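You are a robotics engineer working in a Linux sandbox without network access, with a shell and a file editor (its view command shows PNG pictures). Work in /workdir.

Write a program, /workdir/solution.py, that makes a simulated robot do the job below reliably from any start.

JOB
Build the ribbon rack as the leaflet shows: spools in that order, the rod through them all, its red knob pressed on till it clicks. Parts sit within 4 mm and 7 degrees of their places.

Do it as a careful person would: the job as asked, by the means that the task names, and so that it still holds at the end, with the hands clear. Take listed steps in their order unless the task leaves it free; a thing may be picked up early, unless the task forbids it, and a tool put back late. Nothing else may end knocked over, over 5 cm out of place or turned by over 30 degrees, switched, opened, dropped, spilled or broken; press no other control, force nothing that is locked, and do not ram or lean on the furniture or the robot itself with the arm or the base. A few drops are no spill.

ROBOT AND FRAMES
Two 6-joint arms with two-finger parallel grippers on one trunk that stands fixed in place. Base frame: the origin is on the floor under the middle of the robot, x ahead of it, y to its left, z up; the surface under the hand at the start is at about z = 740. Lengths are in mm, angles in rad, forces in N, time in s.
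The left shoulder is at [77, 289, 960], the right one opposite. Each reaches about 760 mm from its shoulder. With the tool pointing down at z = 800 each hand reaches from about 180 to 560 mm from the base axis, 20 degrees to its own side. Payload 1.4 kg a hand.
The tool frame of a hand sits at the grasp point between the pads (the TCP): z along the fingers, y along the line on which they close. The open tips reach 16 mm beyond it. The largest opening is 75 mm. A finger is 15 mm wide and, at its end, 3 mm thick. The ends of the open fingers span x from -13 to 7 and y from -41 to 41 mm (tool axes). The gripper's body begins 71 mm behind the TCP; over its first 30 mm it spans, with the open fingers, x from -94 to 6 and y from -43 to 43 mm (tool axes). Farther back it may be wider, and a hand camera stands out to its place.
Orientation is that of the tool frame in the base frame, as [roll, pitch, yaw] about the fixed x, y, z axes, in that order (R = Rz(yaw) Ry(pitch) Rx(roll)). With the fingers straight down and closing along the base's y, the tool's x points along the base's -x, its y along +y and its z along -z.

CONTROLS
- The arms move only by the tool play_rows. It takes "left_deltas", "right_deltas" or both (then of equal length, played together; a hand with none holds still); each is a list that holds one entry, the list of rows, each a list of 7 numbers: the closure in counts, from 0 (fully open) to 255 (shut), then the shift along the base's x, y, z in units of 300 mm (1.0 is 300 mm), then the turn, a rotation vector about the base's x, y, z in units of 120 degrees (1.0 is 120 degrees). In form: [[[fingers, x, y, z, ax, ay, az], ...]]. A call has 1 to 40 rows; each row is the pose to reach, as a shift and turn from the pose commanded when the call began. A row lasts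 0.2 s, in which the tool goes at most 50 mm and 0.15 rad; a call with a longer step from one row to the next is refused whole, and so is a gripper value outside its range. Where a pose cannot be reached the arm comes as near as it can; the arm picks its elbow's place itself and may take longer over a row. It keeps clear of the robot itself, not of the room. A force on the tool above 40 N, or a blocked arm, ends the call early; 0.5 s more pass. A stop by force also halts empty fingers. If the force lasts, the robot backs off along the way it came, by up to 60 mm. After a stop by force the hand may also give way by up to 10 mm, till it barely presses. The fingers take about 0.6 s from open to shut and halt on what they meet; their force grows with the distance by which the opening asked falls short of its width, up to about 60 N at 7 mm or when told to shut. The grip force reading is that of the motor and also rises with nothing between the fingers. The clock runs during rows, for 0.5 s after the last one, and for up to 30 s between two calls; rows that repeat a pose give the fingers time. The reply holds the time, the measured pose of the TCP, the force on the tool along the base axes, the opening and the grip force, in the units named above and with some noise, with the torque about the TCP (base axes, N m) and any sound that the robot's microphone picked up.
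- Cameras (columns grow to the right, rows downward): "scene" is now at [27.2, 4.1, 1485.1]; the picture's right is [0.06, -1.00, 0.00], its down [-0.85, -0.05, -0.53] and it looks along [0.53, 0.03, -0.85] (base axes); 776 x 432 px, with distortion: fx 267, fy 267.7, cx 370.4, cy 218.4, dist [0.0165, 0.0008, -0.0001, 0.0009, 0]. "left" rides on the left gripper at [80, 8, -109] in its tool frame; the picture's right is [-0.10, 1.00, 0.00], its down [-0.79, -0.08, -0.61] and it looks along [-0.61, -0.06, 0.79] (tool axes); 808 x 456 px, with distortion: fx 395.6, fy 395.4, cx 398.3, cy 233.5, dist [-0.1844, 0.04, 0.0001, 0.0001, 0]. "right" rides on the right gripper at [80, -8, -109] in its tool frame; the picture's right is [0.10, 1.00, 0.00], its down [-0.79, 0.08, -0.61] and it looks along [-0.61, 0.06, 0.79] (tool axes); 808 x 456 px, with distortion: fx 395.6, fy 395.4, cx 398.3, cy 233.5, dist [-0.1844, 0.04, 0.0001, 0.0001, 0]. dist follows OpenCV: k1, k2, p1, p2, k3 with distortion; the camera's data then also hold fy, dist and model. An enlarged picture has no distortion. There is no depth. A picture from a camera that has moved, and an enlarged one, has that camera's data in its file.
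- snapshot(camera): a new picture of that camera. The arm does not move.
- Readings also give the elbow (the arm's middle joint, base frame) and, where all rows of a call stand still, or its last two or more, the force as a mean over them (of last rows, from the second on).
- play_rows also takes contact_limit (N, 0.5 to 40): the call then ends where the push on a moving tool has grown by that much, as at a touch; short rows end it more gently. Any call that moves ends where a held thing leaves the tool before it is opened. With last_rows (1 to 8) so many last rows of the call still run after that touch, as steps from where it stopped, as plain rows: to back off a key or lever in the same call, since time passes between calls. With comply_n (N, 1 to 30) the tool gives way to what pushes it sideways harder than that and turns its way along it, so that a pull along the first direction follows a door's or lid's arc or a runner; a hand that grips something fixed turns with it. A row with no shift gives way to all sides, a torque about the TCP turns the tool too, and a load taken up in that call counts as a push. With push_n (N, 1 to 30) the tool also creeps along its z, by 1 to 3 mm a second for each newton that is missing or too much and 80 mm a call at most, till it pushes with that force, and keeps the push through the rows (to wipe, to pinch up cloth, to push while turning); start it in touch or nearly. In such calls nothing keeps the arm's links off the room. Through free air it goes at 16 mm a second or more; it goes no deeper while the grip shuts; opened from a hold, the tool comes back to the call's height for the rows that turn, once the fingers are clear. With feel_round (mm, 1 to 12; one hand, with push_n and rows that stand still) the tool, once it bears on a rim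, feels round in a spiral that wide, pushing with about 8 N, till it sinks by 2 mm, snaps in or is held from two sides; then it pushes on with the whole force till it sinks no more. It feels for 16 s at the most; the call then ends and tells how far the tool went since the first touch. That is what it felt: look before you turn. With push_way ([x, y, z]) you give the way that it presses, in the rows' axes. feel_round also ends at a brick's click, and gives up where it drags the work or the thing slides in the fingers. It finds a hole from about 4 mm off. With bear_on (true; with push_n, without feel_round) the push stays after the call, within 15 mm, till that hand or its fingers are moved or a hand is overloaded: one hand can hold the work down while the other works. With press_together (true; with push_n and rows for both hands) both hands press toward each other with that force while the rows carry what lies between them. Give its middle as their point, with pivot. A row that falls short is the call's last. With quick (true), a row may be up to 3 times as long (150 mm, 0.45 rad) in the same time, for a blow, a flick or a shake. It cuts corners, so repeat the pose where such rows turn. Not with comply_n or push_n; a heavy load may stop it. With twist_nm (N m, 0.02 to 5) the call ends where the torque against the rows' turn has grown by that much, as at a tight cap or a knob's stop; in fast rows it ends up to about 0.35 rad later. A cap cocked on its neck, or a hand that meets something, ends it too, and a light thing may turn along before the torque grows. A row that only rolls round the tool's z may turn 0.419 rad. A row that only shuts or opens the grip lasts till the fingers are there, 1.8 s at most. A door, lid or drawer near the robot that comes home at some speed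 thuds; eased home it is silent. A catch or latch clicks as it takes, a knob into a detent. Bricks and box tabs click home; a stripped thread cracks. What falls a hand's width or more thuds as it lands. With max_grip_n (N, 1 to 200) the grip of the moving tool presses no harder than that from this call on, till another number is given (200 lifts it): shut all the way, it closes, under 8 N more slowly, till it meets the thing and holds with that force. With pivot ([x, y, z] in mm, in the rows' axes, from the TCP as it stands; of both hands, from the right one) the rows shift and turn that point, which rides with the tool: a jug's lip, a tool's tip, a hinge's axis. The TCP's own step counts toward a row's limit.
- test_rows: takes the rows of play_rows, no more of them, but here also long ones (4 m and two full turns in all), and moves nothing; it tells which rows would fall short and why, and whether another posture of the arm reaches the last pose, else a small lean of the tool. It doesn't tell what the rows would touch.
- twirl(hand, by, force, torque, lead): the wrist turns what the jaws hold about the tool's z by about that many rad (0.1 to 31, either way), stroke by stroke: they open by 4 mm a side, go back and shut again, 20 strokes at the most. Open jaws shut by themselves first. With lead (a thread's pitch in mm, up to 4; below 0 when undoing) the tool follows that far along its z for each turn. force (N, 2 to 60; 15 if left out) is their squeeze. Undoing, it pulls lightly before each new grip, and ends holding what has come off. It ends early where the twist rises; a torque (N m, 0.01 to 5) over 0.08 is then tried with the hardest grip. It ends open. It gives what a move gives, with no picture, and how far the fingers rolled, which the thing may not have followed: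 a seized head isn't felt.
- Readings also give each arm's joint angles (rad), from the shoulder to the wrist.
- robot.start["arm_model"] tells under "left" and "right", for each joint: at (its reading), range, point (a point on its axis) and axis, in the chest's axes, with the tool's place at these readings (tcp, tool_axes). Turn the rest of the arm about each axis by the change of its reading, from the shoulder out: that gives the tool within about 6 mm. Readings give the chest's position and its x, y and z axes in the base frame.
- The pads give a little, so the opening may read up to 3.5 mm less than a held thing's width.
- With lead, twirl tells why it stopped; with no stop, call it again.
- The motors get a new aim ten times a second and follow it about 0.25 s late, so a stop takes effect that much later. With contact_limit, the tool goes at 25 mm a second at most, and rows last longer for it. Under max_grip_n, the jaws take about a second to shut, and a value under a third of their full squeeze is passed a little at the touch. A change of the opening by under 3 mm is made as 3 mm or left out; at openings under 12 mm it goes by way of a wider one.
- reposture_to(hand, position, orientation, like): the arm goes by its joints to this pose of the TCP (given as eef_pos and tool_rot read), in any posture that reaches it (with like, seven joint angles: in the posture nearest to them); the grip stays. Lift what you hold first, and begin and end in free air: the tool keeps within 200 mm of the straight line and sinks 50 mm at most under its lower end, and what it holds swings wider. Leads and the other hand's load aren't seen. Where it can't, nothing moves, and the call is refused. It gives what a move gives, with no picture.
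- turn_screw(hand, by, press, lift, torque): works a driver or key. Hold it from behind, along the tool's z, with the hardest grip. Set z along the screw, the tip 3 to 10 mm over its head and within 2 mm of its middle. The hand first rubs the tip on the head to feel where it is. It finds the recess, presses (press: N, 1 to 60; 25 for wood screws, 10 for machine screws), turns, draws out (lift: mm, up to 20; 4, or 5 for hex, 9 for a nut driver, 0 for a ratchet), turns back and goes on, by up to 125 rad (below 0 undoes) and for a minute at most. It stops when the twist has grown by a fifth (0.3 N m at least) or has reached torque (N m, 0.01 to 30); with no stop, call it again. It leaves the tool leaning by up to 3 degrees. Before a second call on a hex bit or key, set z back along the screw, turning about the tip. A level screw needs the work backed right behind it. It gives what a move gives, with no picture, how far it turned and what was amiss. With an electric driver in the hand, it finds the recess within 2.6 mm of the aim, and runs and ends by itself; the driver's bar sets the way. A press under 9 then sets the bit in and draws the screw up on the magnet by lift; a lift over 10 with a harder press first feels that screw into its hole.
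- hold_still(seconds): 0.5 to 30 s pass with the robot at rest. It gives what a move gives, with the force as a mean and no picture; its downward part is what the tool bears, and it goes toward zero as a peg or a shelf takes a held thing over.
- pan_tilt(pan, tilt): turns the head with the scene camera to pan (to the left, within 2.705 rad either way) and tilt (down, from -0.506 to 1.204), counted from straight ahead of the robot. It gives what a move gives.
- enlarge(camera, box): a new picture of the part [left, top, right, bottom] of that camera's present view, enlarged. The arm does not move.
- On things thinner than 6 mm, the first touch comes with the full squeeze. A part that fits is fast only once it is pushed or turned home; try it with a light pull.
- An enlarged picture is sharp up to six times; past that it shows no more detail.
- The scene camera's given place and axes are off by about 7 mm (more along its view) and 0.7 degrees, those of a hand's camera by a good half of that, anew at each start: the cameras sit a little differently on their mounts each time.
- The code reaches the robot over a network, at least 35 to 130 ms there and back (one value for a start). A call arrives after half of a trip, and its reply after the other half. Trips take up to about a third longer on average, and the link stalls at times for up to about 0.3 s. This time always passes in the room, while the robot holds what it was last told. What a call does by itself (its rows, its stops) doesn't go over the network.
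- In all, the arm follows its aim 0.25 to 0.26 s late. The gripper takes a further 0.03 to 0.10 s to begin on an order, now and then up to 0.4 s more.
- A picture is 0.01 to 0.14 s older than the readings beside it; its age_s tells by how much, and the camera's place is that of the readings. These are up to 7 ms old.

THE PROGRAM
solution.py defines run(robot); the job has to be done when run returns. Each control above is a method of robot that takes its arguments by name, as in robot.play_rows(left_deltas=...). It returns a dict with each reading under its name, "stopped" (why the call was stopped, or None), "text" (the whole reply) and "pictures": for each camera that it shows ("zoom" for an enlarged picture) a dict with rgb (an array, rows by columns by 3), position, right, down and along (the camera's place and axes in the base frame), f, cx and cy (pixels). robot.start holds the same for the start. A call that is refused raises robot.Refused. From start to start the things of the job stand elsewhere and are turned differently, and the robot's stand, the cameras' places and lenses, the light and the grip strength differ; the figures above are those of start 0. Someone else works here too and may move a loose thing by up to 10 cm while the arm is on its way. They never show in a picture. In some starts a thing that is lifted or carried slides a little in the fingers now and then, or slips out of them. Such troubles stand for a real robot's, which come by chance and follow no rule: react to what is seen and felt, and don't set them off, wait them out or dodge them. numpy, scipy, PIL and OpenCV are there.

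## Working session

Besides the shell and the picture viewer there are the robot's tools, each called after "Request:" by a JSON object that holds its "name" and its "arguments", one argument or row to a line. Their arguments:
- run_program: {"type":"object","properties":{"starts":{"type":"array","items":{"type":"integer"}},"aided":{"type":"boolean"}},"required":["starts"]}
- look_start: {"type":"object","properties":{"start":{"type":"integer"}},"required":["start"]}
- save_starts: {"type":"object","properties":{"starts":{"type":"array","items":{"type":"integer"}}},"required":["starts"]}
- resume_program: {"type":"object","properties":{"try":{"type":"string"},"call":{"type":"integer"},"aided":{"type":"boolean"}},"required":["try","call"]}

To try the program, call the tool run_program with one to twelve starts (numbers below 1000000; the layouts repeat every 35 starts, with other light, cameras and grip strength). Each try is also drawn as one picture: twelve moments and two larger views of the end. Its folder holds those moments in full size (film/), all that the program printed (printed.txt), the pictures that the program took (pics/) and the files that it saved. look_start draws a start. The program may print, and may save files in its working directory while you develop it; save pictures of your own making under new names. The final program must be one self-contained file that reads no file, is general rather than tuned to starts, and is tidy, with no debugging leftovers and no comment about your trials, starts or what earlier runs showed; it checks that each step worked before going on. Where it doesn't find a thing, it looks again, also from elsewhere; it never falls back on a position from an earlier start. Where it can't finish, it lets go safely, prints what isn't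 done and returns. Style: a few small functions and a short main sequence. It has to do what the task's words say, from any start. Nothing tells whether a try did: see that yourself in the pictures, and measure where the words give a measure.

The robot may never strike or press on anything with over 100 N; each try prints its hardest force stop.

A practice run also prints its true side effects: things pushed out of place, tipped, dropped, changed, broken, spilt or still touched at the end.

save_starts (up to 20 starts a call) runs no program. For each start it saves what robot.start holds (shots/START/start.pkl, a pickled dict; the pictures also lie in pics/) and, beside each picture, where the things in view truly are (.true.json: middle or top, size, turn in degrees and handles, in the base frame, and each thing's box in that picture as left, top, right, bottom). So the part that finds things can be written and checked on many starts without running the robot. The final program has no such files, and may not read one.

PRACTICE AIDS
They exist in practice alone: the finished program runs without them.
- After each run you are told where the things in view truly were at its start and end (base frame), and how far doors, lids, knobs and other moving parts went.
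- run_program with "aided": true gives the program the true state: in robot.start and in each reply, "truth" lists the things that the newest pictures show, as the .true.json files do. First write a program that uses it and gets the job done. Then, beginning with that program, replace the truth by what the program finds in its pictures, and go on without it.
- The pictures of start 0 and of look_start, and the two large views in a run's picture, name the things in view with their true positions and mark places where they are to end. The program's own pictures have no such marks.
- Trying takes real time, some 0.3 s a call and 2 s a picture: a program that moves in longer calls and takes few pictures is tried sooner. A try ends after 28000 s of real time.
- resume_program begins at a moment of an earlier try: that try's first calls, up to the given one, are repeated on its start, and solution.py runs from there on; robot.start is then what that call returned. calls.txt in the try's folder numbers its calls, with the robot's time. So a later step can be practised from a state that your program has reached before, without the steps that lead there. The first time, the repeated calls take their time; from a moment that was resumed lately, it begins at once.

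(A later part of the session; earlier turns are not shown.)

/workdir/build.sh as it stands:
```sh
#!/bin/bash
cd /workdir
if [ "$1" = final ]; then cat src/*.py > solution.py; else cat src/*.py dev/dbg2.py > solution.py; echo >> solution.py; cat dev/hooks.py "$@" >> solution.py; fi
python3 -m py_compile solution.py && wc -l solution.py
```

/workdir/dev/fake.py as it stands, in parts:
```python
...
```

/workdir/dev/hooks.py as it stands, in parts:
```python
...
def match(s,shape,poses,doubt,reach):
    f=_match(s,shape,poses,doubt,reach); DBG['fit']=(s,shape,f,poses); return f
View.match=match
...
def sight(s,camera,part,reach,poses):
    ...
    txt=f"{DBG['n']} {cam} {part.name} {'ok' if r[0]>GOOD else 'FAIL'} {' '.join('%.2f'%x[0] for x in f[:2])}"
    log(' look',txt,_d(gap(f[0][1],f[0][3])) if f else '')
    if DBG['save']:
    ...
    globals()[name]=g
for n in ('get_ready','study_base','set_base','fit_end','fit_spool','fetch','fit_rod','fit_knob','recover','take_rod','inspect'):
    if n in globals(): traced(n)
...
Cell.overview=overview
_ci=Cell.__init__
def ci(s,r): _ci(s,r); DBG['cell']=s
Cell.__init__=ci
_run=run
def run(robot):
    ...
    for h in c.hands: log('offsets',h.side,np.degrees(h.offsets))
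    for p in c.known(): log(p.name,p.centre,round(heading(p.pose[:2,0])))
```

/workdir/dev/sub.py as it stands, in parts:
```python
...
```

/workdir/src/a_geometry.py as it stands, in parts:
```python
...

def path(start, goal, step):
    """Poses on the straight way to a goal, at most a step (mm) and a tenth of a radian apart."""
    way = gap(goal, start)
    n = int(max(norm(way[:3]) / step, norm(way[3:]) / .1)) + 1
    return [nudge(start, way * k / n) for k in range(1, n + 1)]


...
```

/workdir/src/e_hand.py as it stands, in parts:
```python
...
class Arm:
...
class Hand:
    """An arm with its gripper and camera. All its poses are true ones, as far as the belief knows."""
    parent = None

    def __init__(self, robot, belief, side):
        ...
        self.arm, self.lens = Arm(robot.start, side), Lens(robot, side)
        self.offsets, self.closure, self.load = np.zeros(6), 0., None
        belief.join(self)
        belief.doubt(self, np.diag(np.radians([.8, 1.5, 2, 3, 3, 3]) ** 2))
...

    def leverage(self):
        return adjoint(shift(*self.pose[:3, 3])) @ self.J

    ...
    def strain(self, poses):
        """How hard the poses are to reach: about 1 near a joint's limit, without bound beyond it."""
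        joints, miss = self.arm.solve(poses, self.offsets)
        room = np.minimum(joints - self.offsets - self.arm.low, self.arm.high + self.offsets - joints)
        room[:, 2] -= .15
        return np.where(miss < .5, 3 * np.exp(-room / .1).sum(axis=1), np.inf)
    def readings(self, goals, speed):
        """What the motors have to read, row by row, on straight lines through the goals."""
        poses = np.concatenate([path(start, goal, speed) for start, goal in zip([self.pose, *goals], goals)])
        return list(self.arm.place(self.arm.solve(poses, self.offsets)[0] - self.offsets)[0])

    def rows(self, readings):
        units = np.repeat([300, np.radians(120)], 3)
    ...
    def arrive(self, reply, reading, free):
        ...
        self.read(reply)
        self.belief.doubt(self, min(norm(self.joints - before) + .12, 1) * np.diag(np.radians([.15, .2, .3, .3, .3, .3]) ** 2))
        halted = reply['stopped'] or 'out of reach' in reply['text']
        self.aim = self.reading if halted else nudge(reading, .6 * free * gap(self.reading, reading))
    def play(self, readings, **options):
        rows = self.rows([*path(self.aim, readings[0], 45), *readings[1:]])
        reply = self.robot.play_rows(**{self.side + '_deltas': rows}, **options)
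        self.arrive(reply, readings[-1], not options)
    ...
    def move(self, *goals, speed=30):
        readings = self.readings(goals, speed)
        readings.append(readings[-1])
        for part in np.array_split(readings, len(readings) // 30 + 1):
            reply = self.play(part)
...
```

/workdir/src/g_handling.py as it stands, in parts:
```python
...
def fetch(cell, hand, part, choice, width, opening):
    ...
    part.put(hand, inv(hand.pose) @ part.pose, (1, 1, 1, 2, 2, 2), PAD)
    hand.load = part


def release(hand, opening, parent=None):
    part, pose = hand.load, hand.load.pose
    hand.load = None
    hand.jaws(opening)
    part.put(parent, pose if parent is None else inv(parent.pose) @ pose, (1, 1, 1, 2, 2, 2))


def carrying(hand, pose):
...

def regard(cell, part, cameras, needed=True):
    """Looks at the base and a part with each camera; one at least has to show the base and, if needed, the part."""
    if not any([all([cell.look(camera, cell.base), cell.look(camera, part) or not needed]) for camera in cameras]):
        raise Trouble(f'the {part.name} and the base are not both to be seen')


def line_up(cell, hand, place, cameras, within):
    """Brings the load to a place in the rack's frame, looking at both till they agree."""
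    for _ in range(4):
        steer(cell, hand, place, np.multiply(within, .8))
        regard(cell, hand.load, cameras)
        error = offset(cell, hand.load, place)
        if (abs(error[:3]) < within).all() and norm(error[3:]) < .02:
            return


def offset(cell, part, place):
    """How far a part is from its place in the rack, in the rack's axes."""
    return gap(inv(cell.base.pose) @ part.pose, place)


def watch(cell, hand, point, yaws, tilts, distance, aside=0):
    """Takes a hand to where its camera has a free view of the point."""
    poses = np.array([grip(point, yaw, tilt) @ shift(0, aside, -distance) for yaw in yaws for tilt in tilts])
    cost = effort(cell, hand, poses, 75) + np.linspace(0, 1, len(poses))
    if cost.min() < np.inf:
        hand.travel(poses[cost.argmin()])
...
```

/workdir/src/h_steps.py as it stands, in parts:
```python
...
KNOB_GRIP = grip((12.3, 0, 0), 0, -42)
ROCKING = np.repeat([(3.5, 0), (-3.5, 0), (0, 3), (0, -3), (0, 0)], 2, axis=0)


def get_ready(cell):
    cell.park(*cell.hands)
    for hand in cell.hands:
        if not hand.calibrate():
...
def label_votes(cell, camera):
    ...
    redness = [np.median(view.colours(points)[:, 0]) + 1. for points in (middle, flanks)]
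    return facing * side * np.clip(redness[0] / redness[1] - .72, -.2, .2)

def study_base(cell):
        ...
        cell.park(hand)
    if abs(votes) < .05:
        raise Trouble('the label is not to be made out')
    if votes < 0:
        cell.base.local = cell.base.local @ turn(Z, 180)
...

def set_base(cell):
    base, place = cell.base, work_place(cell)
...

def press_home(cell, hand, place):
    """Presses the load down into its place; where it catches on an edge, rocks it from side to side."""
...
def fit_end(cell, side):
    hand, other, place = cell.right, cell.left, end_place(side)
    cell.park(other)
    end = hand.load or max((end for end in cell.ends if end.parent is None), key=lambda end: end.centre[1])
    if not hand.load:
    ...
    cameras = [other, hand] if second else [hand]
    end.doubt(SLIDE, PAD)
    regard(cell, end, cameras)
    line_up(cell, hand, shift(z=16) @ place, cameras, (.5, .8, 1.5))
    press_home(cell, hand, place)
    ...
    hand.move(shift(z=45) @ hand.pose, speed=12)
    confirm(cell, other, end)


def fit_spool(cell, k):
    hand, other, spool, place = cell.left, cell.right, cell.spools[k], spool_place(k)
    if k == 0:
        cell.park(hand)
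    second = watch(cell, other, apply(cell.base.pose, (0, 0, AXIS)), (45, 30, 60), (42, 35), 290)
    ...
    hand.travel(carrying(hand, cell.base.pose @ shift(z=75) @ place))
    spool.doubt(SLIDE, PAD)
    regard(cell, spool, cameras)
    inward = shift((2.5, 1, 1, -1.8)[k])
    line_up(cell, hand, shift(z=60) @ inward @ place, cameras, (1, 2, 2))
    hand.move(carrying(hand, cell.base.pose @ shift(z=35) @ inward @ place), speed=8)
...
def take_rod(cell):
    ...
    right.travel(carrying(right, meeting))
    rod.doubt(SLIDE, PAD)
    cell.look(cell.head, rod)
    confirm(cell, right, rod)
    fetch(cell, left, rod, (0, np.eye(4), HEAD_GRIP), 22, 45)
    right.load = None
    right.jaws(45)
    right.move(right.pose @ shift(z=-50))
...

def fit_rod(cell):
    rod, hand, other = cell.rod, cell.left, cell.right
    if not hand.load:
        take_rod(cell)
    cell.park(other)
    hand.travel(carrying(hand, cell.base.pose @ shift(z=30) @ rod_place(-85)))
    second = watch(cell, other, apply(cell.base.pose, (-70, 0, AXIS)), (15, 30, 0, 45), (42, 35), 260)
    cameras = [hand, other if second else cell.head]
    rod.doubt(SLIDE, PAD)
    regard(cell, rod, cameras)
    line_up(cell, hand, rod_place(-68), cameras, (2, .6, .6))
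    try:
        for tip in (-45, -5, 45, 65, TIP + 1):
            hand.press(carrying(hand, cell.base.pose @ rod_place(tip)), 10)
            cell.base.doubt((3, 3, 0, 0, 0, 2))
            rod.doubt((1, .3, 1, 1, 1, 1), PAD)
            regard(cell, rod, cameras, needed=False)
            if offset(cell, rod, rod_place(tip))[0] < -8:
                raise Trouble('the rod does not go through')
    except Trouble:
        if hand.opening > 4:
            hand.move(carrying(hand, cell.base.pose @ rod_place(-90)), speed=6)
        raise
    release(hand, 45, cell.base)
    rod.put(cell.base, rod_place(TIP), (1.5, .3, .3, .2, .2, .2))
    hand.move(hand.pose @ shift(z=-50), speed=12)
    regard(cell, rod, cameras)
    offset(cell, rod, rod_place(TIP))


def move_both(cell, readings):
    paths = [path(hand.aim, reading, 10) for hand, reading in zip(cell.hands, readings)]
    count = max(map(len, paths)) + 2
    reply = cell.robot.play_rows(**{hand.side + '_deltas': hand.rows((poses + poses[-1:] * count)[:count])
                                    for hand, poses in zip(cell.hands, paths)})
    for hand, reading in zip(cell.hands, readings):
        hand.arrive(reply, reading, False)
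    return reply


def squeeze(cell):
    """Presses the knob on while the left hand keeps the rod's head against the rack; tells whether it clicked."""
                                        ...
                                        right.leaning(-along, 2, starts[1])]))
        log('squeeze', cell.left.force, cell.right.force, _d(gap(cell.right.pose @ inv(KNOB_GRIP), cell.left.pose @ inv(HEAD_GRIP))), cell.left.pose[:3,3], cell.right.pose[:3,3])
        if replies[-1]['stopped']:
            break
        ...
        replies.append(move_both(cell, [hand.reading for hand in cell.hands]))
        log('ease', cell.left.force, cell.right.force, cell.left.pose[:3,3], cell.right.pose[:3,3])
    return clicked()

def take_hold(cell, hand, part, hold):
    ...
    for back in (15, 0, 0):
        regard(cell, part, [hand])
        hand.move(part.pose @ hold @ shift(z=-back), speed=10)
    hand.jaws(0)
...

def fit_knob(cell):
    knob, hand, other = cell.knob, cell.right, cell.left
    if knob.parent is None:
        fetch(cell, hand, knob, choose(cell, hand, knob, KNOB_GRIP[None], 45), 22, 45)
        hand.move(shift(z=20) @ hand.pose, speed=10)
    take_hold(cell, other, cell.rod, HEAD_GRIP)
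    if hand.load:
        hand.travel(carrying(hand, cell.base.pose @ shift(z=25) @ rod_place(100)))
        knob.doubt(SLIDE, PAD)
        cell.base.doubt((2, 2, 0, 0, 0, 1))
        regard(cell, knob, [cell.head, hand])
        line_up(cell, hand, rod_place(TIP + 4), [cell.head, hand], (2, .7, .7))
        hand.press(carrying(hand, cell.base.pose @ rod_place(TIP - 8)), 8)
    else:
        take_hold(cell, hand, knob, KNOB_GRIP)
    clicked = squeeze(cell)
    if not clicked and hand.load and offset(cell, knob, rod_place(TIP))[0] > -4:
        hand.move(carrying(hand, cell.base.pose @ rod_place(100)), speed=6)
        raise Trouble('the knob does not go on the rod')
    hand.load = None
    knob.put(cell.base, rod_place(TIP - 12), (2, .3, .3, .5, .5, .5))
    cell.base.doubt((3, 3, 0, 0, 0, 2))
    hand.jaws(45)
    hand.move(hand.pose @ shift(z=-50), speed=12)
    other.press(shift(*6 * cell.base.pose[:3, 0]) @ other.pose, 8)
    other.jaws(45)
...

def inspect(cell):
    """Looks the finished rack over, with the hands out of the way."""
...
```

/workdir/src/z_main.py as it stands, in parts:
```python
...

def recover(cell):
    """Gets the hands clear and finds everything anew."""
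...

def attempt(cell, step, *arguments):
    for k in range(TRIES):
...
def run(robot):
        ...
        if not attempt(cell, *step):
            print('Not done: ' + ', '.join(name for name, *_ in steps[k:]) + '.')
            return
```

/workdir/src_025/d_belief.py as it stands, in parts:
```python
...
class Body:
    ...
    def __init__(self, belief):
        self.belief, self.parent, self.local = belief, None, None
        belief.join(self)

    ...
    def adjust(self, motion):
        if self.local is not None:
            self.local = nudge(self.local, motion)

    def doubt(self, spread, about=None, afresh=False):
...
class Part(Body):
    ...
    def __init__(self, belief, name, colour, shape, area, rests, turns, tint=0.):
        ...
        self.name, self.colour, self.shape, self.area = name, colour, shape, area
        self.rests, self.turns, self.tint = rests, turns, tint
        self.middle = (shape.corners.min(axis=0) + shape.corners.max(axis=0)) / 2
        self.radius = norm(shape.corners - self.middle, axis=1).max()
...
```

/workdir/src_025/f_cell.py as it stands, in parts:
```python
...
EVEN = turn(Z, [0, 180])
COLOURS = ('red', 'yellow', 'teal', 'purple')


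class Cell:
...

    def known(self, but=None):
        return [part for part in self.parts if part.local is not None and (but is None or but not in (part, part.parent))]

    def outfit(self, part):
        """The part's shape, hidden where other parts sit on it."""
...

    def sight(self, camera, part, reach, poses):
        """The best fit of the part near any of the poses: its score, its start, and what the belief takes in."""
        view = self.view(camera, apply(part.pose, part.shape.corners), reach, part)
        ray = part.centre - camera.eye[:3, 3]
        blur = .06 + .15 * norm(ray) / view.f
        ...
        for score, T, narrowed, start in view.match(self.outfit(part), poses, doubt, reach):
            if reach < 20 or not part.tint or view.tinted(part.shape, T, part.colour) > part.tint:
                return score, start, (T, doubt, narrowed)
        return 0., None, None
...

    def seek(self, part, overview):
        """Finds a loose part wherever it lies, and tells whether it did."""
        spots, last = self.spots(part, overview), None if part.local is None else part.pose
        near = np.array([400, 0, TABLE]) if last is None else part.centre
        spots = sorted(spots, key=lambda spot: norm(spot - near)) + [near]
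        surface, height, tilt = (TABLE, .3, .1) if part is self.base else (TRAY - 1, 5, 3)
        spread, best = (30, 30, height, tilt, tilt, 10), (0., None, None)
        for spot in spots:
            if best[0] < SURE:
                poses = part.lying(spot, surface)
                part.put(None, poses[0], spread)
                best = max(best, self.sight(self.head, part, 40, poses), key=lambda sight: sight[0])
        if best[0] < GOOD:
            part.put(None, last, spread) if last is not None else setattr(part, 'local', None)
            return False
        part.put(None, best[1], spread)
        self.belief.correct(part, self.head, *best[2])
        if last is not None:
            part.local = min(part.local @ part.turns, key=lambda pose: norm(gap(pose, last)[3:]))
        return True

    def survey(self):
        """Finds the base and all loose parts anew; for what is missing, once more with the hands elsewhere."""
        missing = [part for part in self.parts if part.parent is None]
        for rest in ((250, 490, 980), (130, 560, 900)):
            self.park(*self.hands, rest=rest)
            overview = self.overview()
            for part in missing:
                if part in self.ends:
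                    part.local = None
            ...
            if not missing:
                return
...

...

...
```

View /workdir/runs/035_start27/film.png

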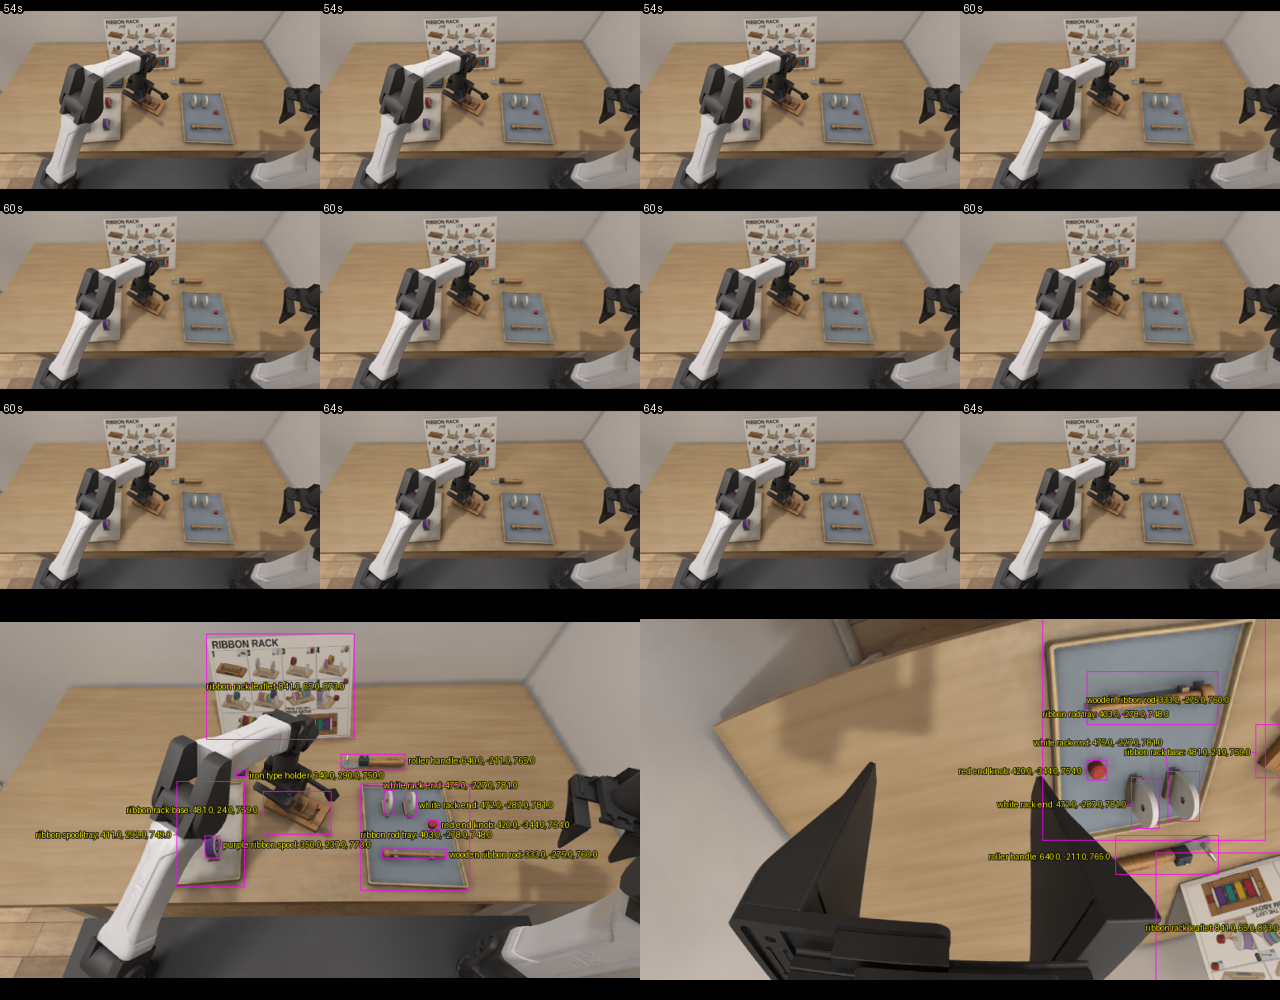

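```bash
cd /workdir && cat src/a_geometry.py > solution.py && cat >> solution.py <<'E'
import pickle
def run(robot):
    def pose(r):
        T=shift(*r['left_eef_pos']); T[:3,:3]=Rotation.from_euler('xyz',r['left_tool_rot']).as_matrix(); return T
    r=robot.hold_still(seconds=.5); A=pose(r); aim=A
    G=shift(485.9,32.8,808.9); G[:3,:3]=Rotation.from_euler('xyz',[3.067,.18,-2.044]).as_matrix()
    out=[]
    ps=path(A,G,12)
    for goal,n in [(A,1)]+[(p,1) for p in ps]+[(p,1) for p in ps[-2::-1]]+[(A,1),(G,3),(G,1),(shift(z=-8)@G,1)]:
        rows=[[0,*map(float,gap(p,aim)/np.repeat([300,np.radians(120)],3))] for p in path(aim,goal,30)+[goal]]
        r=robot.play_rows(left_deltas=[rows]); aim=goal
        out.append((r['left_joint angles'],r['left_wrist_force'],r['left_eef_pos'],robot.enlarge(camera='left',box=[80,0,728,366])['pictures']['zoom']))
    pickle.dump(out,open('o.pkl','wb'))
E
```

```text
(no output)
```

Request:
{"name": "resume_program", "arguments": {
  "try": "029_start27",
  "call": 44
}}

```text
start 27: the program ran to its end; ended at 73 s after 33 calls; force stops 0; side effects: none; picture: runs/036_start27/film.png
truly, at the start (base frame, mm): ribbon rack base middle [481.0, 24.0, 759.0], turned 60.0 degrees; red ribbon spool middle [480.0, 247.0, 773.0], turned 4.0 degrees; yellow ribbon spool middle [343.0, 337.0, 773.0], turned 4.0 degrees; teal ribbon spool middle [472.0, 347.0, 773.0], turned 4.0 degrees; purple ribbon spool middle [350.0, 237.0, 773.0], turned 4.0 degrees; white rack end middle [475.0, -227.0, 781.0], turned -93.0 degrees; white rack end middle [472.0, -287.0, 781.0], turned -93.0 degrees; wooden ribbon rod middle [333.0, -275.0, 760.0], turned -89.0 degrees; red end knob middle [420.0, -344.0, 754.0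], turned -93.0 degrees; ribbon rod tray middle [403.0, -278.0, 748.0], turned -93.0 degrees; ribbon spool tray middle [411.0, 292.0, 749.0], turned -86.0 degrees; roller handle middle [640.0, -211.0, 765.0], turned -90.0 degrees; iron type holder middle [640.0, 290.0, 750.0], turned -90.0 degrees
truly, at the end (base frame, mm): ribbon rack base middle [481.0, 24.0, 759.0], turned 60.0 degrees; red ribbon spool middle [480.0, 247.0, 773.0], turned 4.0 degrees; yellow ribbon spool middle [343.0, 337.0, 773.0], turned 4.0 degrees; teal ribbon spool middle [472.0, 347.0, 773.0], turned 4.0 degrees; purple ribbon spool middle [350.0, 237.0, 773.0], turned 4.0 degrees; white rack end middle [475.0, -227.0, 781.0], turned -93.0 degrees; white rack end middle [472.0, -287.0, 781.0], turned -93.0 degrees; wooden ribbon rod middle [333.0, -275.0, 760.0], turned -89.0 degrees; red end knob middle [420.0, -344.0, 754.0], turned -93.0 degrees; ribbon spool tray middle [411.0, 292.0, 749.0], turned -86.0 degrees; roller handle middle [640.0, -211.0, 765.0], turned -90.0 degrees; ribbon rod tray middle [403.0, -278.0, 748.0], turned -93.0 degrees; iron type holder middle [640.0, 290.0, 750.0], turned -90.0 degrees; ribbon rack leaflet middle [841.0, 65.0, 873.0], turned -87.0 degrees
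```

```bash
cd /workdir && cat > /tmp/an.py <<'E'
exec(open('dev/fake.py').read())
import sys
out=pickle.load(open(sys.argv[1],'rb')); B=shift(481,24,742)@turn(Z,60); s=base_shape()
for q,F,p,pic in out:
    v=View(pic,camera_pose(pic),[])
    f=v.match(s,[B],covariance((20,20,20,4,4,4)),45)[0]
    g=gap(f[1],B); print(np.array(q)[[1,3,4]],F,p,round(f[0],2),g[:3],np.degrees(g[3:]))
E
python3 /tmp/an.py runs/036_start27/o.pkl
```

```text
[0.93 0.93 1.38] [-0.9, 0.6, 0.7] [448.0, 46.1, 859.3] 0.72 [ 0.14 18.07 -8.77] [2.12 3.51 3.34]
[0.97 0.89 1.38] [-3.2, 1.9, 0.1] [453.7, 44.0, 851.2] 0.72 [ 1.19 18.34 -8.34] [2.14 3.53 3.45]
[1.02 0.84 1.38] [-1.5, 0.8, 0.4] [459.9, 42.2, 842.8] 0.72 [ 2.19 16.99 -7.77] [2.11 3.51 3.47]
[1.06 0.8  1.39] [-2.0, -0.7, 0.6] [465.7, 39.8, 833.7] 0.75 [ 2.8  16.23 -6.97] [2.13 3.67 3.51]
[1.11 0.72 1.41] [0.5, -0.5, 1.0] [473.1, 38.0, 827.2] 0.75 [ 3.71 14.83 -6.39] [2.12 3.69 3.5 ]
[1.16 0.66 1.41] [-0.5, -0.6, -0.3] [480.4, 35.1, 817.4] 0.77 [ 5.4  13.   -5.74] [2.09 3.62 3.45]
[1.23 0.55 1.45] [5.1, -2.5, -0.1] [486.6, 32.8, 810.7] 0.76 [ 3.56 13.84 -8.28] [2.51 4.34 3.49]
[1.15 0.68 1.4 ] [-5.4, 2.9, -0.4] [479.7, 35.3, 817.6] 0.75 [10.    8.89 -1.72] [1.68 2.95 3.32]
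[1.1  0.76 1.37] [-1.7, 1.1, -1.6] [473.1, 38.3, 823.8] 0.75 [ 2.76 13.12 -5.96] [2.06 3.64 3.27]
[1.05 0.81 1.36] [0.2, 1.2, -0.5] [467.7, 39.9, 831.5] 0.61 [ 1.3  13.47 -6.88] [1.25 4.07 3.22]
[1.01 0.85 1.37] [-3.0, 3.1, 0.9] [461.4, 42.1, 841.5] 0.75 [ 0.58 14.9  -7.63] [2.11 3.62 3.22]
[0.97 0.91 1.36] [1.8, -1.9, -0.7] [455.0, 44.4, 849.3] 0.72 [-0.14 15.94 -7.87] [2.05 3.49 3.21]
[0.93 0.95 1.36] [1.0, -0.9, -0.6] [448.1, 47.7, 857.8] 0.73 [-0.29 17.38 -8.43] [2.03 3.56 3.28]
[1.27 0.5  1.49] [5.7, -3.4, -1.3] [482.1, 34.5, 804.6] 0.73 [-24.36  29.35 -26.96] [4.74 8.11 3.47]
[1.26 0.5  1.48] [5.6, -3.3, -0.7] [486.4, 32.1, 807.8] 0.75 [ -8.88  20.53 -16.98] [3.78 6.5  3.49]
[1.24 0.56 1.42] [-4.9, 2.5, -0.3] [488.2, 32.1, 802.0] 0.77 [ 8.84 11.08 -5.51] [2.14 3.68 3.5 ]
```

```bash
cd /workdir && cp -r src src_029 && grep -h -A1 "look .* head base" runs/029_*/log.txt | grep label_votes | head -3; for f in runs/029_* runs/027_*; do echo $f $(grep label_votes $f/log.txt | awk '{print $NF}'); done
python3 - <<'E'
exec(open('dev/sub.py').read())
# geometry
sub('src/a_geometry.py','''def path(start, goal, step):
    """Poses on the straight way to a goal, at most a step (mm) and a tenth of a radian apart."""
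    way = gap(goal, start)
    n = int(max(norm(way[:3]) / step, norm(way[3:]) / .1)) + 1
    return [nudge(start, way * k / n) for k in range(1, n + 1)]
''','''def path(poses, step, swing=.1):
    """Straight ways from each pose to the next, in steps of at most so many mm and rad."""
    steps = []
    for start, goal in zip(poses, poses[1:]):
        way = gap(goal, start)
        n = int(max(norm(way[:3]) / step, norm(way[3:]) / swing)) + 1
        steps += [nudge(start, way * k / n) for k in range(1, n + 1)]
    return steps
''')
# belief
sub('src/d_belief.py','''        self.belief, self.parent, self.local = belief, None, None
''','''        self.belief, self.parent, self.local = belief, None, shift(400, 0, TABLE)
''')
sub('src/d_belief.py','''        if self.local is not None:
            self.local = nudge(self.local, motion)
''','''        self.local = nudge(self.local, motion)
''')
sub('src/d_belief.py','''        self.rests, self.turns, self.tint = rests, turns, tint
''','''        self.rests, self.turns, self.tint, self.lost = rests, turns, tint, True
''')
# hand
sub('src/e_hand.py','''        """How hard the poses are to reach: about 1 near a joint's limit, without bound beyond it."""''',
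'''        """How hard the poses are to reach: about 1 near a joint's limit or with the elbow nearly straight."""''')
sub('src/e_hand.py','room[:, 2] -= .15','room[:, 2] -= .6')
between('src/e_hand.py','        poses = np.concatenate([path(start','    def rows','''        poses = np.array(path([self.pose, *goals], speed))
        joints = self.arm.solve(poses, self.offsets)[0]
        errors = gap(self.arm.place(joints - self.offsets)[0], self.arm.place(joints)[0])
        return path([self.aim, *map(nudge, poses, errors)], 45, .14)

''')
sub('src/e_hand.py','''        rows = self.rows([*path(self.aim, readings[0], 45), *readings[1:]])
''','''        rows = self.rows(path([self.aim, *readings], 45, .14))
''')
sub('src/e_hand.py','''        return path([self.aim, *map(nudge, poses, errors)], 45, .14)''','''        return list(map(nudge, poses, errors))''')
sub('src/e_hand.py','''        readings.append(readings[-1])
        for part in np.array_split(readings, len(readings) // 30 + 1):''','''        readings.append(readings[-1])
        for part in np.array_split(readings, len(readings) // 28 + 1):''')
sub('src/e_hand.py','''        self.offsets, self.closure, self.load = np.zeros(6), 0., None
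''','''        self.offsets, self.closure = np.zeros(6), 0.
        self.load = self.source = self.way_out = None
''')
sub('src/e_hand.py','''    """An arm with its gripper and camera. All its poses are true ones, as far as the belief knows."""''',
'''    """An arm with its gripper and camera. Its poses are true ones, as far as the belief knows.

    source: where its load can be put down again; way_out: where it has to go before it may rise.
    """''')
sub('src/e_hand.py','''        self.belief.doubt(self, min(norm(self.joints - before) + .12, 1) * np.diag(np.radians([.15, .2, .3, .3, .3, .3]) ** 2))
''','''        self.doubt(min(norm(self.joints - before) + .12, 1))
''')
sub('src/e_hand.py','''    def leverage(self):
''','''    def doubt(self, share):
        """Allows for a change in the joints' offsets; a share of 1 is what a long move brings."""
        self.belief.doubt(self, share * np.diag(np.radians([.15, .2, .3, .3, .3, .3]) ** 2))

    def leverage(self):
''')
# cell
between('src/f_cell.py','    def known(','    def outfit','''    def known(self, but=None):
        return [part for part in self.parts if not part.lost and (but is None or but not in (part, part.parent))]

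''')
between('src/f_cell.py','    def sight(','        ray = part.centre','''    def plausible(self, view, part, T):
        """Whether the part at this pose would show its colour, and would not be where another one is."""
        apart = all(norm(apply(T, part.middle) - other.centre) > 15 for other in self.known(part))
        return apart and (not part.tint or view.tinted(part.shape, T, part.colour) > part.tint)

    def sight(self, camera, part, reach, poses):
        """The best fit of the part near any of the poses: its score, its start, and what the belief takes in."""
        view = self.view(camera, apply(part.pose, part.shape.corners), reach, part)
''')
sub('src/f_cell.py','''            if reach < 20 or not part.tint or view.tinted(part.shape, T, part.colour) > part.tint:
''','''            surprise = gap(T, start) @ np.linalg.solve(doubt, gap(T, start))
            if surprise < 150 and (reach < 20 or self.plausible(view, part, T)):
''')
between('src/f_cell.py','    def seek(','    def read_leaflet','''    def seek(self, part, overview):
        """Finds a loose part wherever it lies; if it does not, the part stays lost."""
        last = part.pose
        spots = sorted(self.spots(part, overview), key=lambda spot: norm(spot - part.centre)) + [part.centre]
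        surface, height, tilt = (TABLE, .3, .1) if part is self.base else (TRAY - 1, 5, 3)
        spread, best = (30, 30, height, tilt, tilt, 10), (GOOD, last, None)
        for poses in [*(part.lying(spot, surface) for spot in spots), [last]]:
            if best[0] < SURE:
                part.put(None, poses[0], spread)
                best = max(best, self.sight(self.head, part, 40, poses), key=lambda sight: sight[0])
        _, start, seen = best
        part.put(None, start, spread)
        if seen:
            self.belief.correct(part, self.head, *seen)
            part.local = min(part.local @ part.turns, key=lambda pose: norm(gap(pose, last)[3:]))
            part.lost = False

    def survey(self):
        """Finds the base and all loose parts anew; for what is missing, once more with the hands elsewhere."""
        self.park(*self.hands)
        for part in self.parts:
            part.lost = part.parent is None
        for rest in (REST, (130, 560, 900)):
            self.park(*self.hands, rest=rest)
            overview = self.overview()
            for part in self.parts:
                if part.lost:
                    self.seek(part, overview)
            if not any(part.lost for part in self.parts):
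                return
        raise Trouble('not to be seen: ' + ', '.join(part.name for part in self.parts if part.lost))

''')
sub('src/f_cell.py','rest=(250, 490, 980)','rest=REST')
sub('src/f_cell.py','''COLOURS = ('red', 'yellow', 'teal', 'purple')
''','''COLOURS = ('red', 'yellow', 'teal', 'purple')
REST = (250, 490, 980)                    # where the left hand waits; the right one waits opposite
''')
sub('src/f_cell.py','''        self.park(*self.hands)
        for part in self.parts:
            part.lost''','''        for part in self.parts:
            part.lost''')
# handling
sub('src/g_handling.py','''    hand.load = part


''','''    hand.load, hand.source = part, hand.pose


''')
sub('src/g_handling.py','''    hand.load = None
    hand.jaws(opening)
    part.put(parent, pose if parent is None else inv(parent.pose) @ pose, (1, 1, 1, 2, 2, 2))

''','''    hand.load = hand.way_out = None
    hand.jaws(opening)
    part.put(parent, pose if parent is None else inv(parent.pose) @ pose, (1, 1, 1, 2, 2, 2))


def put_back(cell, hand):
    hand.travel(shift(z=20) @ hand.source)
    hand.press(shift(z=-3) @ hand.source, 8)
    release(hand, hand.opening + 20)
    cell.park(hand)

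''')
between('src/g_handling.py','def regard(','def line_up','''def regard(cell, part, cameras, needed=True):
    """Looks at the base and a part with each camera, and tells whether one of them showed both."""
    seen = np.array([(cell.look(camera, cell.base), cell.look(camera, part)) for camera in cameras])
    both = seen.all(axis=1).any()
    if not seen[:, 0].any() or needed and not both:
        raise Trouble(f'the {part.name} and the base are not both to be seen')
    return both


def check_load(cell, hand):
    """Finds how the load sits in the fingers after it was carried."""
    for factor in (1, 4):
        hand.load.doubt(np.multiply(factor, SLIDE), PAD)
        if cell.look(hand, hand.load, 10 + 2 * factor):
            return
    raise Trouble(f'the {hand.load.name} is not to be seen in the {hand.side} hand')


def verify(cell, part, place, cameras):
    """Checks that a part that was let go sits in its place; if it does not, it counts as loose again."""
    if not regard(cell, part, cameras, needed=False) or norm(offset(cell, part, place)[:3]) > 3:
        part.put(None, part.pose, SLIDE)
        raise Trouble(f'the {part.name} did not stay in its place')


''')
E
grep -n "path(" src/*.py
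```

```text
runs/029_start15 0.0 0.0 0.0 0.0 0.107 0.109 0.091
runs/029_start16 0.053 0.089 0.092 0.096 0.0 0.0 0.0
runs/029_start18 -0.074 -0.081 -0.077 -0.108 0.025 0.0 -0.022
runs/029_start21 0.046 0.0 0.0 0.0 0.096 0.095 0.1
runs/029_start23 0.063 0.102 0.095 0.11 0.0 0.0 0.0
runs/029_start25 0.106 0.07 0.07 0.097 0.074 0.061 0.096
runs/029_start26 -0.056 -0.013 -0.078 -0.042 0.0 0.0 0.0
runs/029_start27 0.077 0.0 0.0 0.045 0.096 0.006 0.115
runs/029_start28 0.0 -0.034 -0.049 -0.014 -0.051 0.0 0.0
runs/029_start29 0.0 0.0 0.0 0.0 0.006 -0.028 -0.015 0.0 -0.042 0.0 0.0 -0.067 -0.031 -0.012
runs/029_start31 0.0 0.084 0.093 0.06 -0.004 0.036 0.0
runs/029_start32 0.078 0.08 0.078 0.109 0.0 0.0 0.069
runs/027_start13 0.041 0.0 0.0 0.0 0.093 0.074 0.102
runs/027_start14 0.073 0.115 0.113 0.1 0.0 0.0 0.0
runs/027_start3 0.078 0.005 -0.013 0.103 0.0 0.0 0.064
runs/027_start9 0.0 0.013 -0.034 0.004 -0.042 0.0 0.0
src/a_geometry.py:59:def path(poses, step, swing=.1):
src/e_hand.py:102:        poses = np.array(path([self.pose, *goals], speed))
src/e_hand.py:120:        rows = self.rows(path([self.aim, *readings], 45, .14))
src/h_steps.py:223:    paths = [path(hand.aim, reading, 10) for hand, reading in zip(cell.hands, readings)]
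```

```bash
cd /workdir && python3 - <<'E'
exec(open('dev/sub.py').read())
H='src/h_steps.py'
sub(H,'''ROCKING = np.repeat([(3.5, 0), (-3.5, 0), (0, 3), (0, -3), (0, 0)], 2, axis=0)


def get_ready(cell):
''','''ROCKING = np.repeat([(3.5, 0), (-3.5, 0), (0, 3), (0, -3), (0, 0)], 2, axis=0)


def get_ready(cell):
    """Takes the hands out of the head's view, checks their cameras and reads the leaflet."""
''')
sub(H,"np.clip(redness[0] / redness[1] - .72, -.2, .2)","np.clip(redness[0] / redness[1] - .85, -.12, .12)")
sub(H,'''    if abs(votes) < .05:
        raise Trouble('the label is not to be made out')
''','')
between(H,'def set_base(cell)','def press_home','''def shift_base(cell, place):
    """Carries the base to the place, or part of the way round where no hand can turn it so far."""
    base = cell.base
    goals = [(place, 0), (shift(20) @ place @ turn(Z, 50), 8), (shift(20) @ place @ turn(Z, -50), 8)]
    options = [(choose(cell, hand, base, BASE_GRIPS, 75, goal, np.eye(4)[None]), hand, goal, detour)
               for hand in cell.hands for goal, detour in goals]
    choice, hand, goal, _ = min(options, key=lambda option: option[0][0] + option[3])
    fetch(cell, hand, base, choice, 57.5, 75)
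    hand.move(shift(z=35) @ hand.pose, speed=12)
    hand.travel(carrying(hand, shift(z=35) @ goal), hand.pose[2, 3])
    check_load(cell, hand)
    hand.move(carrying(hand, shift(z=6) @ goal), speed=12)
    hand.press(carrying(hand, shift(z=-2) @ goal), 10)
    release(hand, 75)
    base.put(None, goal, (3, 3, .3, .1, .1, 2))
    hand.move(shift(z=60) @ hand.pose)
    confirm(cell, hand, base)
    cell.park(hand)
    confirm(cell, cell.head, base)


def set_base(cell):
    """Sets the base where both hands can work on it, with the label toward the robot."""
    base = cell.base
    if base.parent is not None:
        put_back(cell, base.parent)
        cell.survey()
    place = work_place(cell)
    for _ in range(6):
        error = gap(place, base.pose)
        if norm(error[:2]) > 10 or abs(error[5]) > .07:
            shift_base(cell, place)
        elif label_votes(cell, cell.head) < 0:
            base.local = base.local @ turn(Z, 180)
        else:
            return
    raise Trouble('the base does not stay where it is put')


''')
sub(H,'''    hand, other, place = cell.right, cell.left, end_place(side)
    cell.park(other)
''','''    """The right hand presses an end into a slot, while the left camera watches."""
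    hand, other, place = cell.right, cell.left, end_place(side)
    if any(end.parent is cell.base and side * end.local[0, 3] > 0 for end in cell.ends):
        return
    cell.park(other)
''')
sub(H,'''    end.doubt(SLIDE, PAD)
    regard(cell, end, cameras)
    line_up''','''    check_load(cell, hand)
    regard(cell, end, cameras)
    line_up''')
sub(H,'''    confirm(cell, other, end)
''','''    verify(cell, end, place, cameras)
''')
sub(H,'''    hand, other, spool, place = cell.left, cell.right, cell.spools[k], spool_place(k)
    if k == 0:
''','''    """The left hand lays a spool in its pocket, while the right camera watches."""
    hand, other, spool, place = cell.left, cell.right, cell.spools[k], spool_place(k)
    if spool.parent is cell.base:
        return
    if k == 0:
''')
sub(H,'''    spool.doubt(SLIDE, PAD)
''','''    check_load(cell, hand)
''')
sub(H,'''    regard(cell, spool, cameras)
    offset(cell, spool, place)
''','''    verify(cell, spool, place, cameras)
''')
sub(H,'''    rod.doubt(SLIDE, PAD)
    cell.look(cell.head, rod)
    confirm(cell, right, rod)
    fetch(cell, left, rod, (0, np.eye(4), HEAD_GRIP), 22, 45)
    right.load = None
''','''    check_load(cell, right)
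    cell.look(cell.head, rod)
    fetch(cell, left, rod, (0, np.eye(4), HEAD_GRIP), 22, 45)
    left.source, right.load = carrying(left, cell.base.pose @ shift(TIP, -90, 9)), None
''')
between(H,'def fit_rod(cell)','def squeeze','''def fit_rod(cell):
    """The left hand pushes the rod through the ends and the spools, while the right camera watches."""
    rod, hand, other = cell.rod, cell.left, cell.right
    if rod.parent is cell.base:
        return
    if not hand.load:
        take_rod(cell)
    cell.park(other)
    hand.travel(carrying(hand, cell.base.pose @ shift(z=30) @ rod_place(-85)))
    second = watch(cell, other, apply(cell.base.pose, (-70, 0, AXIS)), (15, 30, 0, 45), (42, 35), 260)
    cameras = [hand, other if second else cell.head]
    check_load(cell, hand)
    regard(cell, rod, cameras)
    line_up(cell, hand, rod_place(-68), cameras, (2, .6, .6))
    hand.way_out = carrying(hand, cell.base.pose @ rod_place(-90))
    for tip in (-45, -5, 45, 65, TIP + 1):
        hand.press(carrying(hand, cell.base.pose @ rod_place(tip)), 10)
        cell.base.doubt((3, 3, 0, 0, 0, 2))
        rod.doubt((1, .3, 1, 1, 1, 1), PAD)
        regard(cell, rod, cameras, needed=False)
        if offset(cell, rod, rod_place(tip))[0] < -8:
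            raise Trouble('the rod does not go through')
    release(hand, 45, cell.base)
    rod.put(cell.base, rod_place(TIP), (1.5, .3, .3, .2, .2, .2))
    hand.move(hand.pose @ shift(z=-50), speed=12)


def bring_knob(cell):
    """The right hand brings the knob before the rod's tip, while the left camera watches from the side."""
    knob, hand, other = cell.knob, cell.right, cell.left
    yaws = heading(cell.base.pose[:2, 0]) + np.array([50, 35, 65])
    second = watch(cell, other, apply(cell.base.pose, (TIP, 0, AXIS)), yaws, (42, 35), 260)
    if not hand.load:
        fetch(cell, hand, knob, choose(cell, hand, knob, KNOB_GRIP[None], 45), 22, 45)
        hand.move(shift(z=20) @ hand.pose, speed=10)
    hand.travel(carrying(hand, cell.base.pose @ shift(z=25) @ rod_place(TIP + 22)))
    cameras = [other if second else cell.head, hand]
    check_load(cell, hand)
    cell.base.doubt((2, 2, 0, 0, 0, 1))
    regard(cell, knob, cameras)
    line_up(cell, hand, rod_place(TIP + 8), cameras, (2, .7, .7))


def slip_on(cell):
    """Slips the knob over the rod's tip; where it catches, draws back and comes a little higher or lower."""
    hand, other, end = cell.right, cell.left, max(cell.ends, key=lambda end: end.local[0, 3])
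    rod = inv(other.pose) @ cell.rod.pose
    hand.way_out = carrying(hand, cell.base.pose @ rod_place(TIP + 22))
    for lift in (.4, 1.2, -.4, 2, .4, -1.2):
        end.doubt((0, 1, .7, 0, 0, 0))
        regard(cell, end, [hand])
        before = shift(TIP + 4, end.local[1, 3], end.local[2, 3] + lift)
        line_up(cell, hand, before, [hand], (2, .5, .5))
        for _ in range(2):
            hand.press(carrying(hand, cell.base.pose @ shift(-13) @ before), 8)
            move_both(cell, [other.aim, hand.reading])
            cell.base.doubt((1, 1, 0, 0, 0, .5))
            regard(cell, cell.knob, [hand])
            confirm(cell, other, cell.base)
            depth = apply(inv(hand.load.pose) @ other.pose, rod[:3, 3])[0]
            log('DEPTH', lift, depth, hand.force, other.force, end.local[:3, 3], offset(cell, cell.knob, before))
            if depth > 6:
                return
        hand.move(carrying(hand, cell.base.pose @ before), speed=6)
    raise Trouble('the knob does not go on the rod')


def move_both(cell, readings):
    paths = [path([hand.aim, reading], 10) for hand, reading in zip(cell.hands, readings)]
    count = max(map(len, paths)) + 2
    reply = cell.robot.play_rows(**{hand.side + '_deltas': hand.rows((poses + poses[-1:] * count)[:count])
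                                    for hand, poses in zip(cell.hands, paths)})
    for hand, reading in zip(cell.hands, readings):
        hand.arrive(reply, reading, False)
    return reply


''')
sub(H,'''        log('squeeze', cell.left.force, cell.right.force, _d(gap(cell.right.pose @ inv(KNOB_GRIP), cell.left.pose @ inv(HEAD_GRIP))), cell.left.pose[:3,3], cell.right.pose[:3,3])
''','')
sub(H,'''        log('ease', cell.left.force, cell.right.force, cell.left.pose[:3,3], cell.right.pose[:3,3])
''','')
sub(H,'''        regard(cell, part, [hand])
        hand.move(part.pose @ hold @ shift(z=-back), speed=10)''','''        regard(cell, part, [hand], needed=False)
        hand.move(part.pose @ hold @ shift(z=-back), speed=10)''')
between(H,'def fit_knob(cell)','def inspect','''def fit_knob(cell):
    """The left hand holds the rod's head, and the right one presses the knob on till it clicks."""
    knob, hand, other = cell.knob, cell.right, cell.left
    if knob.parent is not cell.base:
        bring_knob(cell)
    take_hold(cell, other, cell.rod, HEAD_GRIP)
    if hand.load:
        slip_on(cell)
    else:
        take_hold(cell, hand, knob, KNOB_GRIP)
    clicked = squeeze(cell)
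    hand.load = hand.way_out = None
    knob.put(cell.base, rod_place(TIP - 12), (2, .3, .3, .5, .5, .5))
    cell.base.doubt((3, 3, 0, 0, 0, 2))
    hand.jaws(45)
    hand.move(hand.pose @ shift(z=-50), speed=12)
    other.press(shift(*6 * cell.base.pose[:3, 0]) @ other.pose, 8)
    other.jaws(45)
    other.move(other.pose @ shift(z=-50), speed=12)
    if not clicked:
        verify(cell, knob, rod_place(TIP - 11), [hand])
        raise Trouble('the knob did not click')


''')
between('src/z_main.py','def recover(cell)','def attempt','''def get_clear(cell):
    """Takes the hands away from whatever they touch; they keep only what they carry."""
    for hand in cell.hands:
        hand.ease()
        hand.doubt(4)
        if hand.load and hand.opening < 4:
            release(hand, 40)
        elif not hand.load and hand.closure > 250:
            hand.jaws(hand.opening + 20)
        if hand.way_out is not None:
            hand.move(hand.way_out, speed=6)
            hand.way_out = None
    cell.park(*sorted(cell.hands, key=lambda hand: -hand.pose[2, 3]))


def recover(cell):
    get_clear(cell)
    cell.survey()


def give_up(cell):
    """Puts down what the hands carry and takes them out of the way."""
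    get_clear(cell)
    for hand in cell.hands:
        if hand.load:
            put_back(cell, hand)


''')
sub('src/z_main.py','''            print('Not done: ' + ', '.join(name for name, *_ in steps[k:]) + '.')
''','''            print('Not done: ' + ', '.join(name for name, *_ in steps[k:]) + '.')
            attempt(cell, give_up)
''')
E
cat src/z_main.py
```

```text
# ---------------------------------------------------------------- the job

TRIES = 4


def get_clear(cell):
    """Takes the hands away from whatever they touch; they keep only what they carry."""
    for hand in cell.hands:
        hand.ease()
        hand.doubt(4)
        if hand.load and hand.opening < 4:
            release(hand, 40)
        elif not hand.load and hand.closure > 250:
            hand.jaws(hand.opening + 20)
        if hand.way_out is not None:
            hand.move(hand.way_out, speed=6)
            hand.way_out = None
    cell.park(*sorted(cell.hands, key=lambda hand: -hand.pose[2, 3]))


def recover(cell):
    get_clear(cell)
    cell.survey()


def give_up(cell):
    """Puts down what the hands carry and takes them out of the way."""
    get_clear(cell)
    for hand in cell.hands:
        if hand.load:
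            put_back(cell, hand)


def attempt(cell, step, *arguments):
    for k in range(TRIES):
        try:
            if k:
                recover(cell)
            step(cell, *arguments)
            return True
        except (Trouble, cell.robot.Refused) as trouble:
            print(f'Trouble: {trouble}.')
    return False


def run(robot):
    cell = Cell(robot)
    steps = [('read the leaflet', get_ready), ('find the parts', Cell.survey), ('find the label', study_base),
             ('set the base', set_base), ('first end', fit_end, 1), ('second end', fit_end, -1),
             *[(f'spool {k + 1}', fit_spool, k) for k in range(4)], ('rod', fit_rod), ('knob', fit_knob), ('last look', inspect)]
    for k, (_, *step) in enumerate(steps):
        if not attempt(cell, *step):
            print('Not done: ' + ', '.join(name for name, *_ in steps[k:]) + '.')
            attempt(cell, give_up)
            return
```

```bash
cd /workdir && python3 - <<'E'
exec(open('dev/sub.py').read())
K='dev/hooks.py'
sub(K,"f=_match(s,shape,poses,doubt,reach); DBG['fit']=(s,shape,f,poses); return f","f=_match(s,shape,poses,doubt,reach); DBG['fit']=(s,shape,f,poses); DBG['chi']=gap(f[0][1],f[0][3])@np.linalg.solve(doubt,gap(f[0][1],f[0][3])) if f else 0; return f")
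sub(K,"log(' look',txt,_d(gap(f[0][1],f[0][3])) if f else '')","log(' look',txt,_d(gap(f[0][1],f[0][3])) if f else '','chi',round(DBG['chi']))")
sub(K,"'recover','take_rod','inspect')","'recover','take_rod','inspect','bring_knob','slip_on','squeeze','take_hold','shift_base','put_back','give_up')")
sub(K,'''_ci=Cell.__init__
def ci(s,r): _ci(s,r); DBG['cell']=s
Cell.__init__=ci
''','''KEEP=('local','offsets','closure','mount','aim','reading','joints','opening','force','source','way_out','lost')
RESUME=None
def dump(c,tag):
    m=c.belief.members; ix=lambda x:None if x is None else m.index(x)
    st=c.robot.start
    slim={k:v for k,v in st.items() if k not in('pictures','truth','text')}
    slim['pictures']={k:{a:(b.shape if a=='rgb' else b) for a,b in p.items()} for k,p in st['pictures'].items()}
    S=dict(P=c.belief.P,start=slim,spools=[ix(x) for x in c.spools],holders=[([ix(p) for p in c.parts if p.shape is s][0],T) for s,T in c.holders],
      members=[({k:v for k,v in vars(x).items() if k in KEEP},ix(x.parent),ix(getattr(x,'load',None))) for x in m],calls=DBG['calls'],tag=tag,extra={k:v for k,v in vars(c).items() if isinstance(v,(np.ndarray,float,int,bool))})
    os.makedirs('states',exist_ok=True); pickle.dump(S,open('states/%03d_%s.pkl'%(DBG['calls'],tag),'wb'))
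_ci=Cell.__init__
def ci(s,r):
    DBG['cell']=s
    if not RESUME: return _ci(s,r)
    S=RESUME; truth=r.start.get('truth'); r.start=dict(S['start'],truth=truth)
    r.start['pictures']={k:dict(p,rgb=np.zeros(p['rgb'],np.uint8)) for k,p in S['start']['pictures'].items()}
    _ci(s,r); m=s.belief.members; s.belief.P=S['P']; DBG['calls']=S['calls']; vars(s).update(S['extra'])
    for x,(v,p,l) in zip(m,S['members']):
        vars(x).update(v); x.parent=None if p is None else m[p]
        if isinstance(x,Hand): x.load=None if l is None else m[l]; x.adjust(0.)
    s.spools=[m[i] for i in S['spools']]; s.holders=[(m[i].shape,T) for i,T in S['holders']]
Cell.__init__=ci
_attempt=attempt
def attempt(cell,step,*a):
    tag=[k for k,v in {**globals(),'survey':Cell.survey}.items() if v is step][0]+''.join(map(str,a))
    if RESUME and not DBG.get('resumed'):
        if tag!=RESUME['tag']: return True
        DBG['resumed']=True
    dump(cell,tag)
    return _attempt(cell,step,*a)
''')
sub(K,"    for p in c.known(): log(","    for p in c.known()[:0]: log(")
open('dev/resume.sh','w').write('''#!/bin/bash
# usage: dev/resume.sh RUN TAG [extra files]
cd /workdir; f=$(ls runs/$1/states/*_$2.pkl | head -1); shift 2
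python3 -c "
import base64,zlib,sys
print('import base64,zlib; RESUME=pickle.loads(zlib.decompress(base64.b64decode(%r)))'%base64.b64encode(zlib.compress(open('$f','rb').read())).decode())" > /tmp/resume_state.py
./build.sh /tmp/resume_state.py "$@"; echo $f
''')
E
chmod +x dev/resume.sh; ./build.sh
```

```text
1526 solution.py
```

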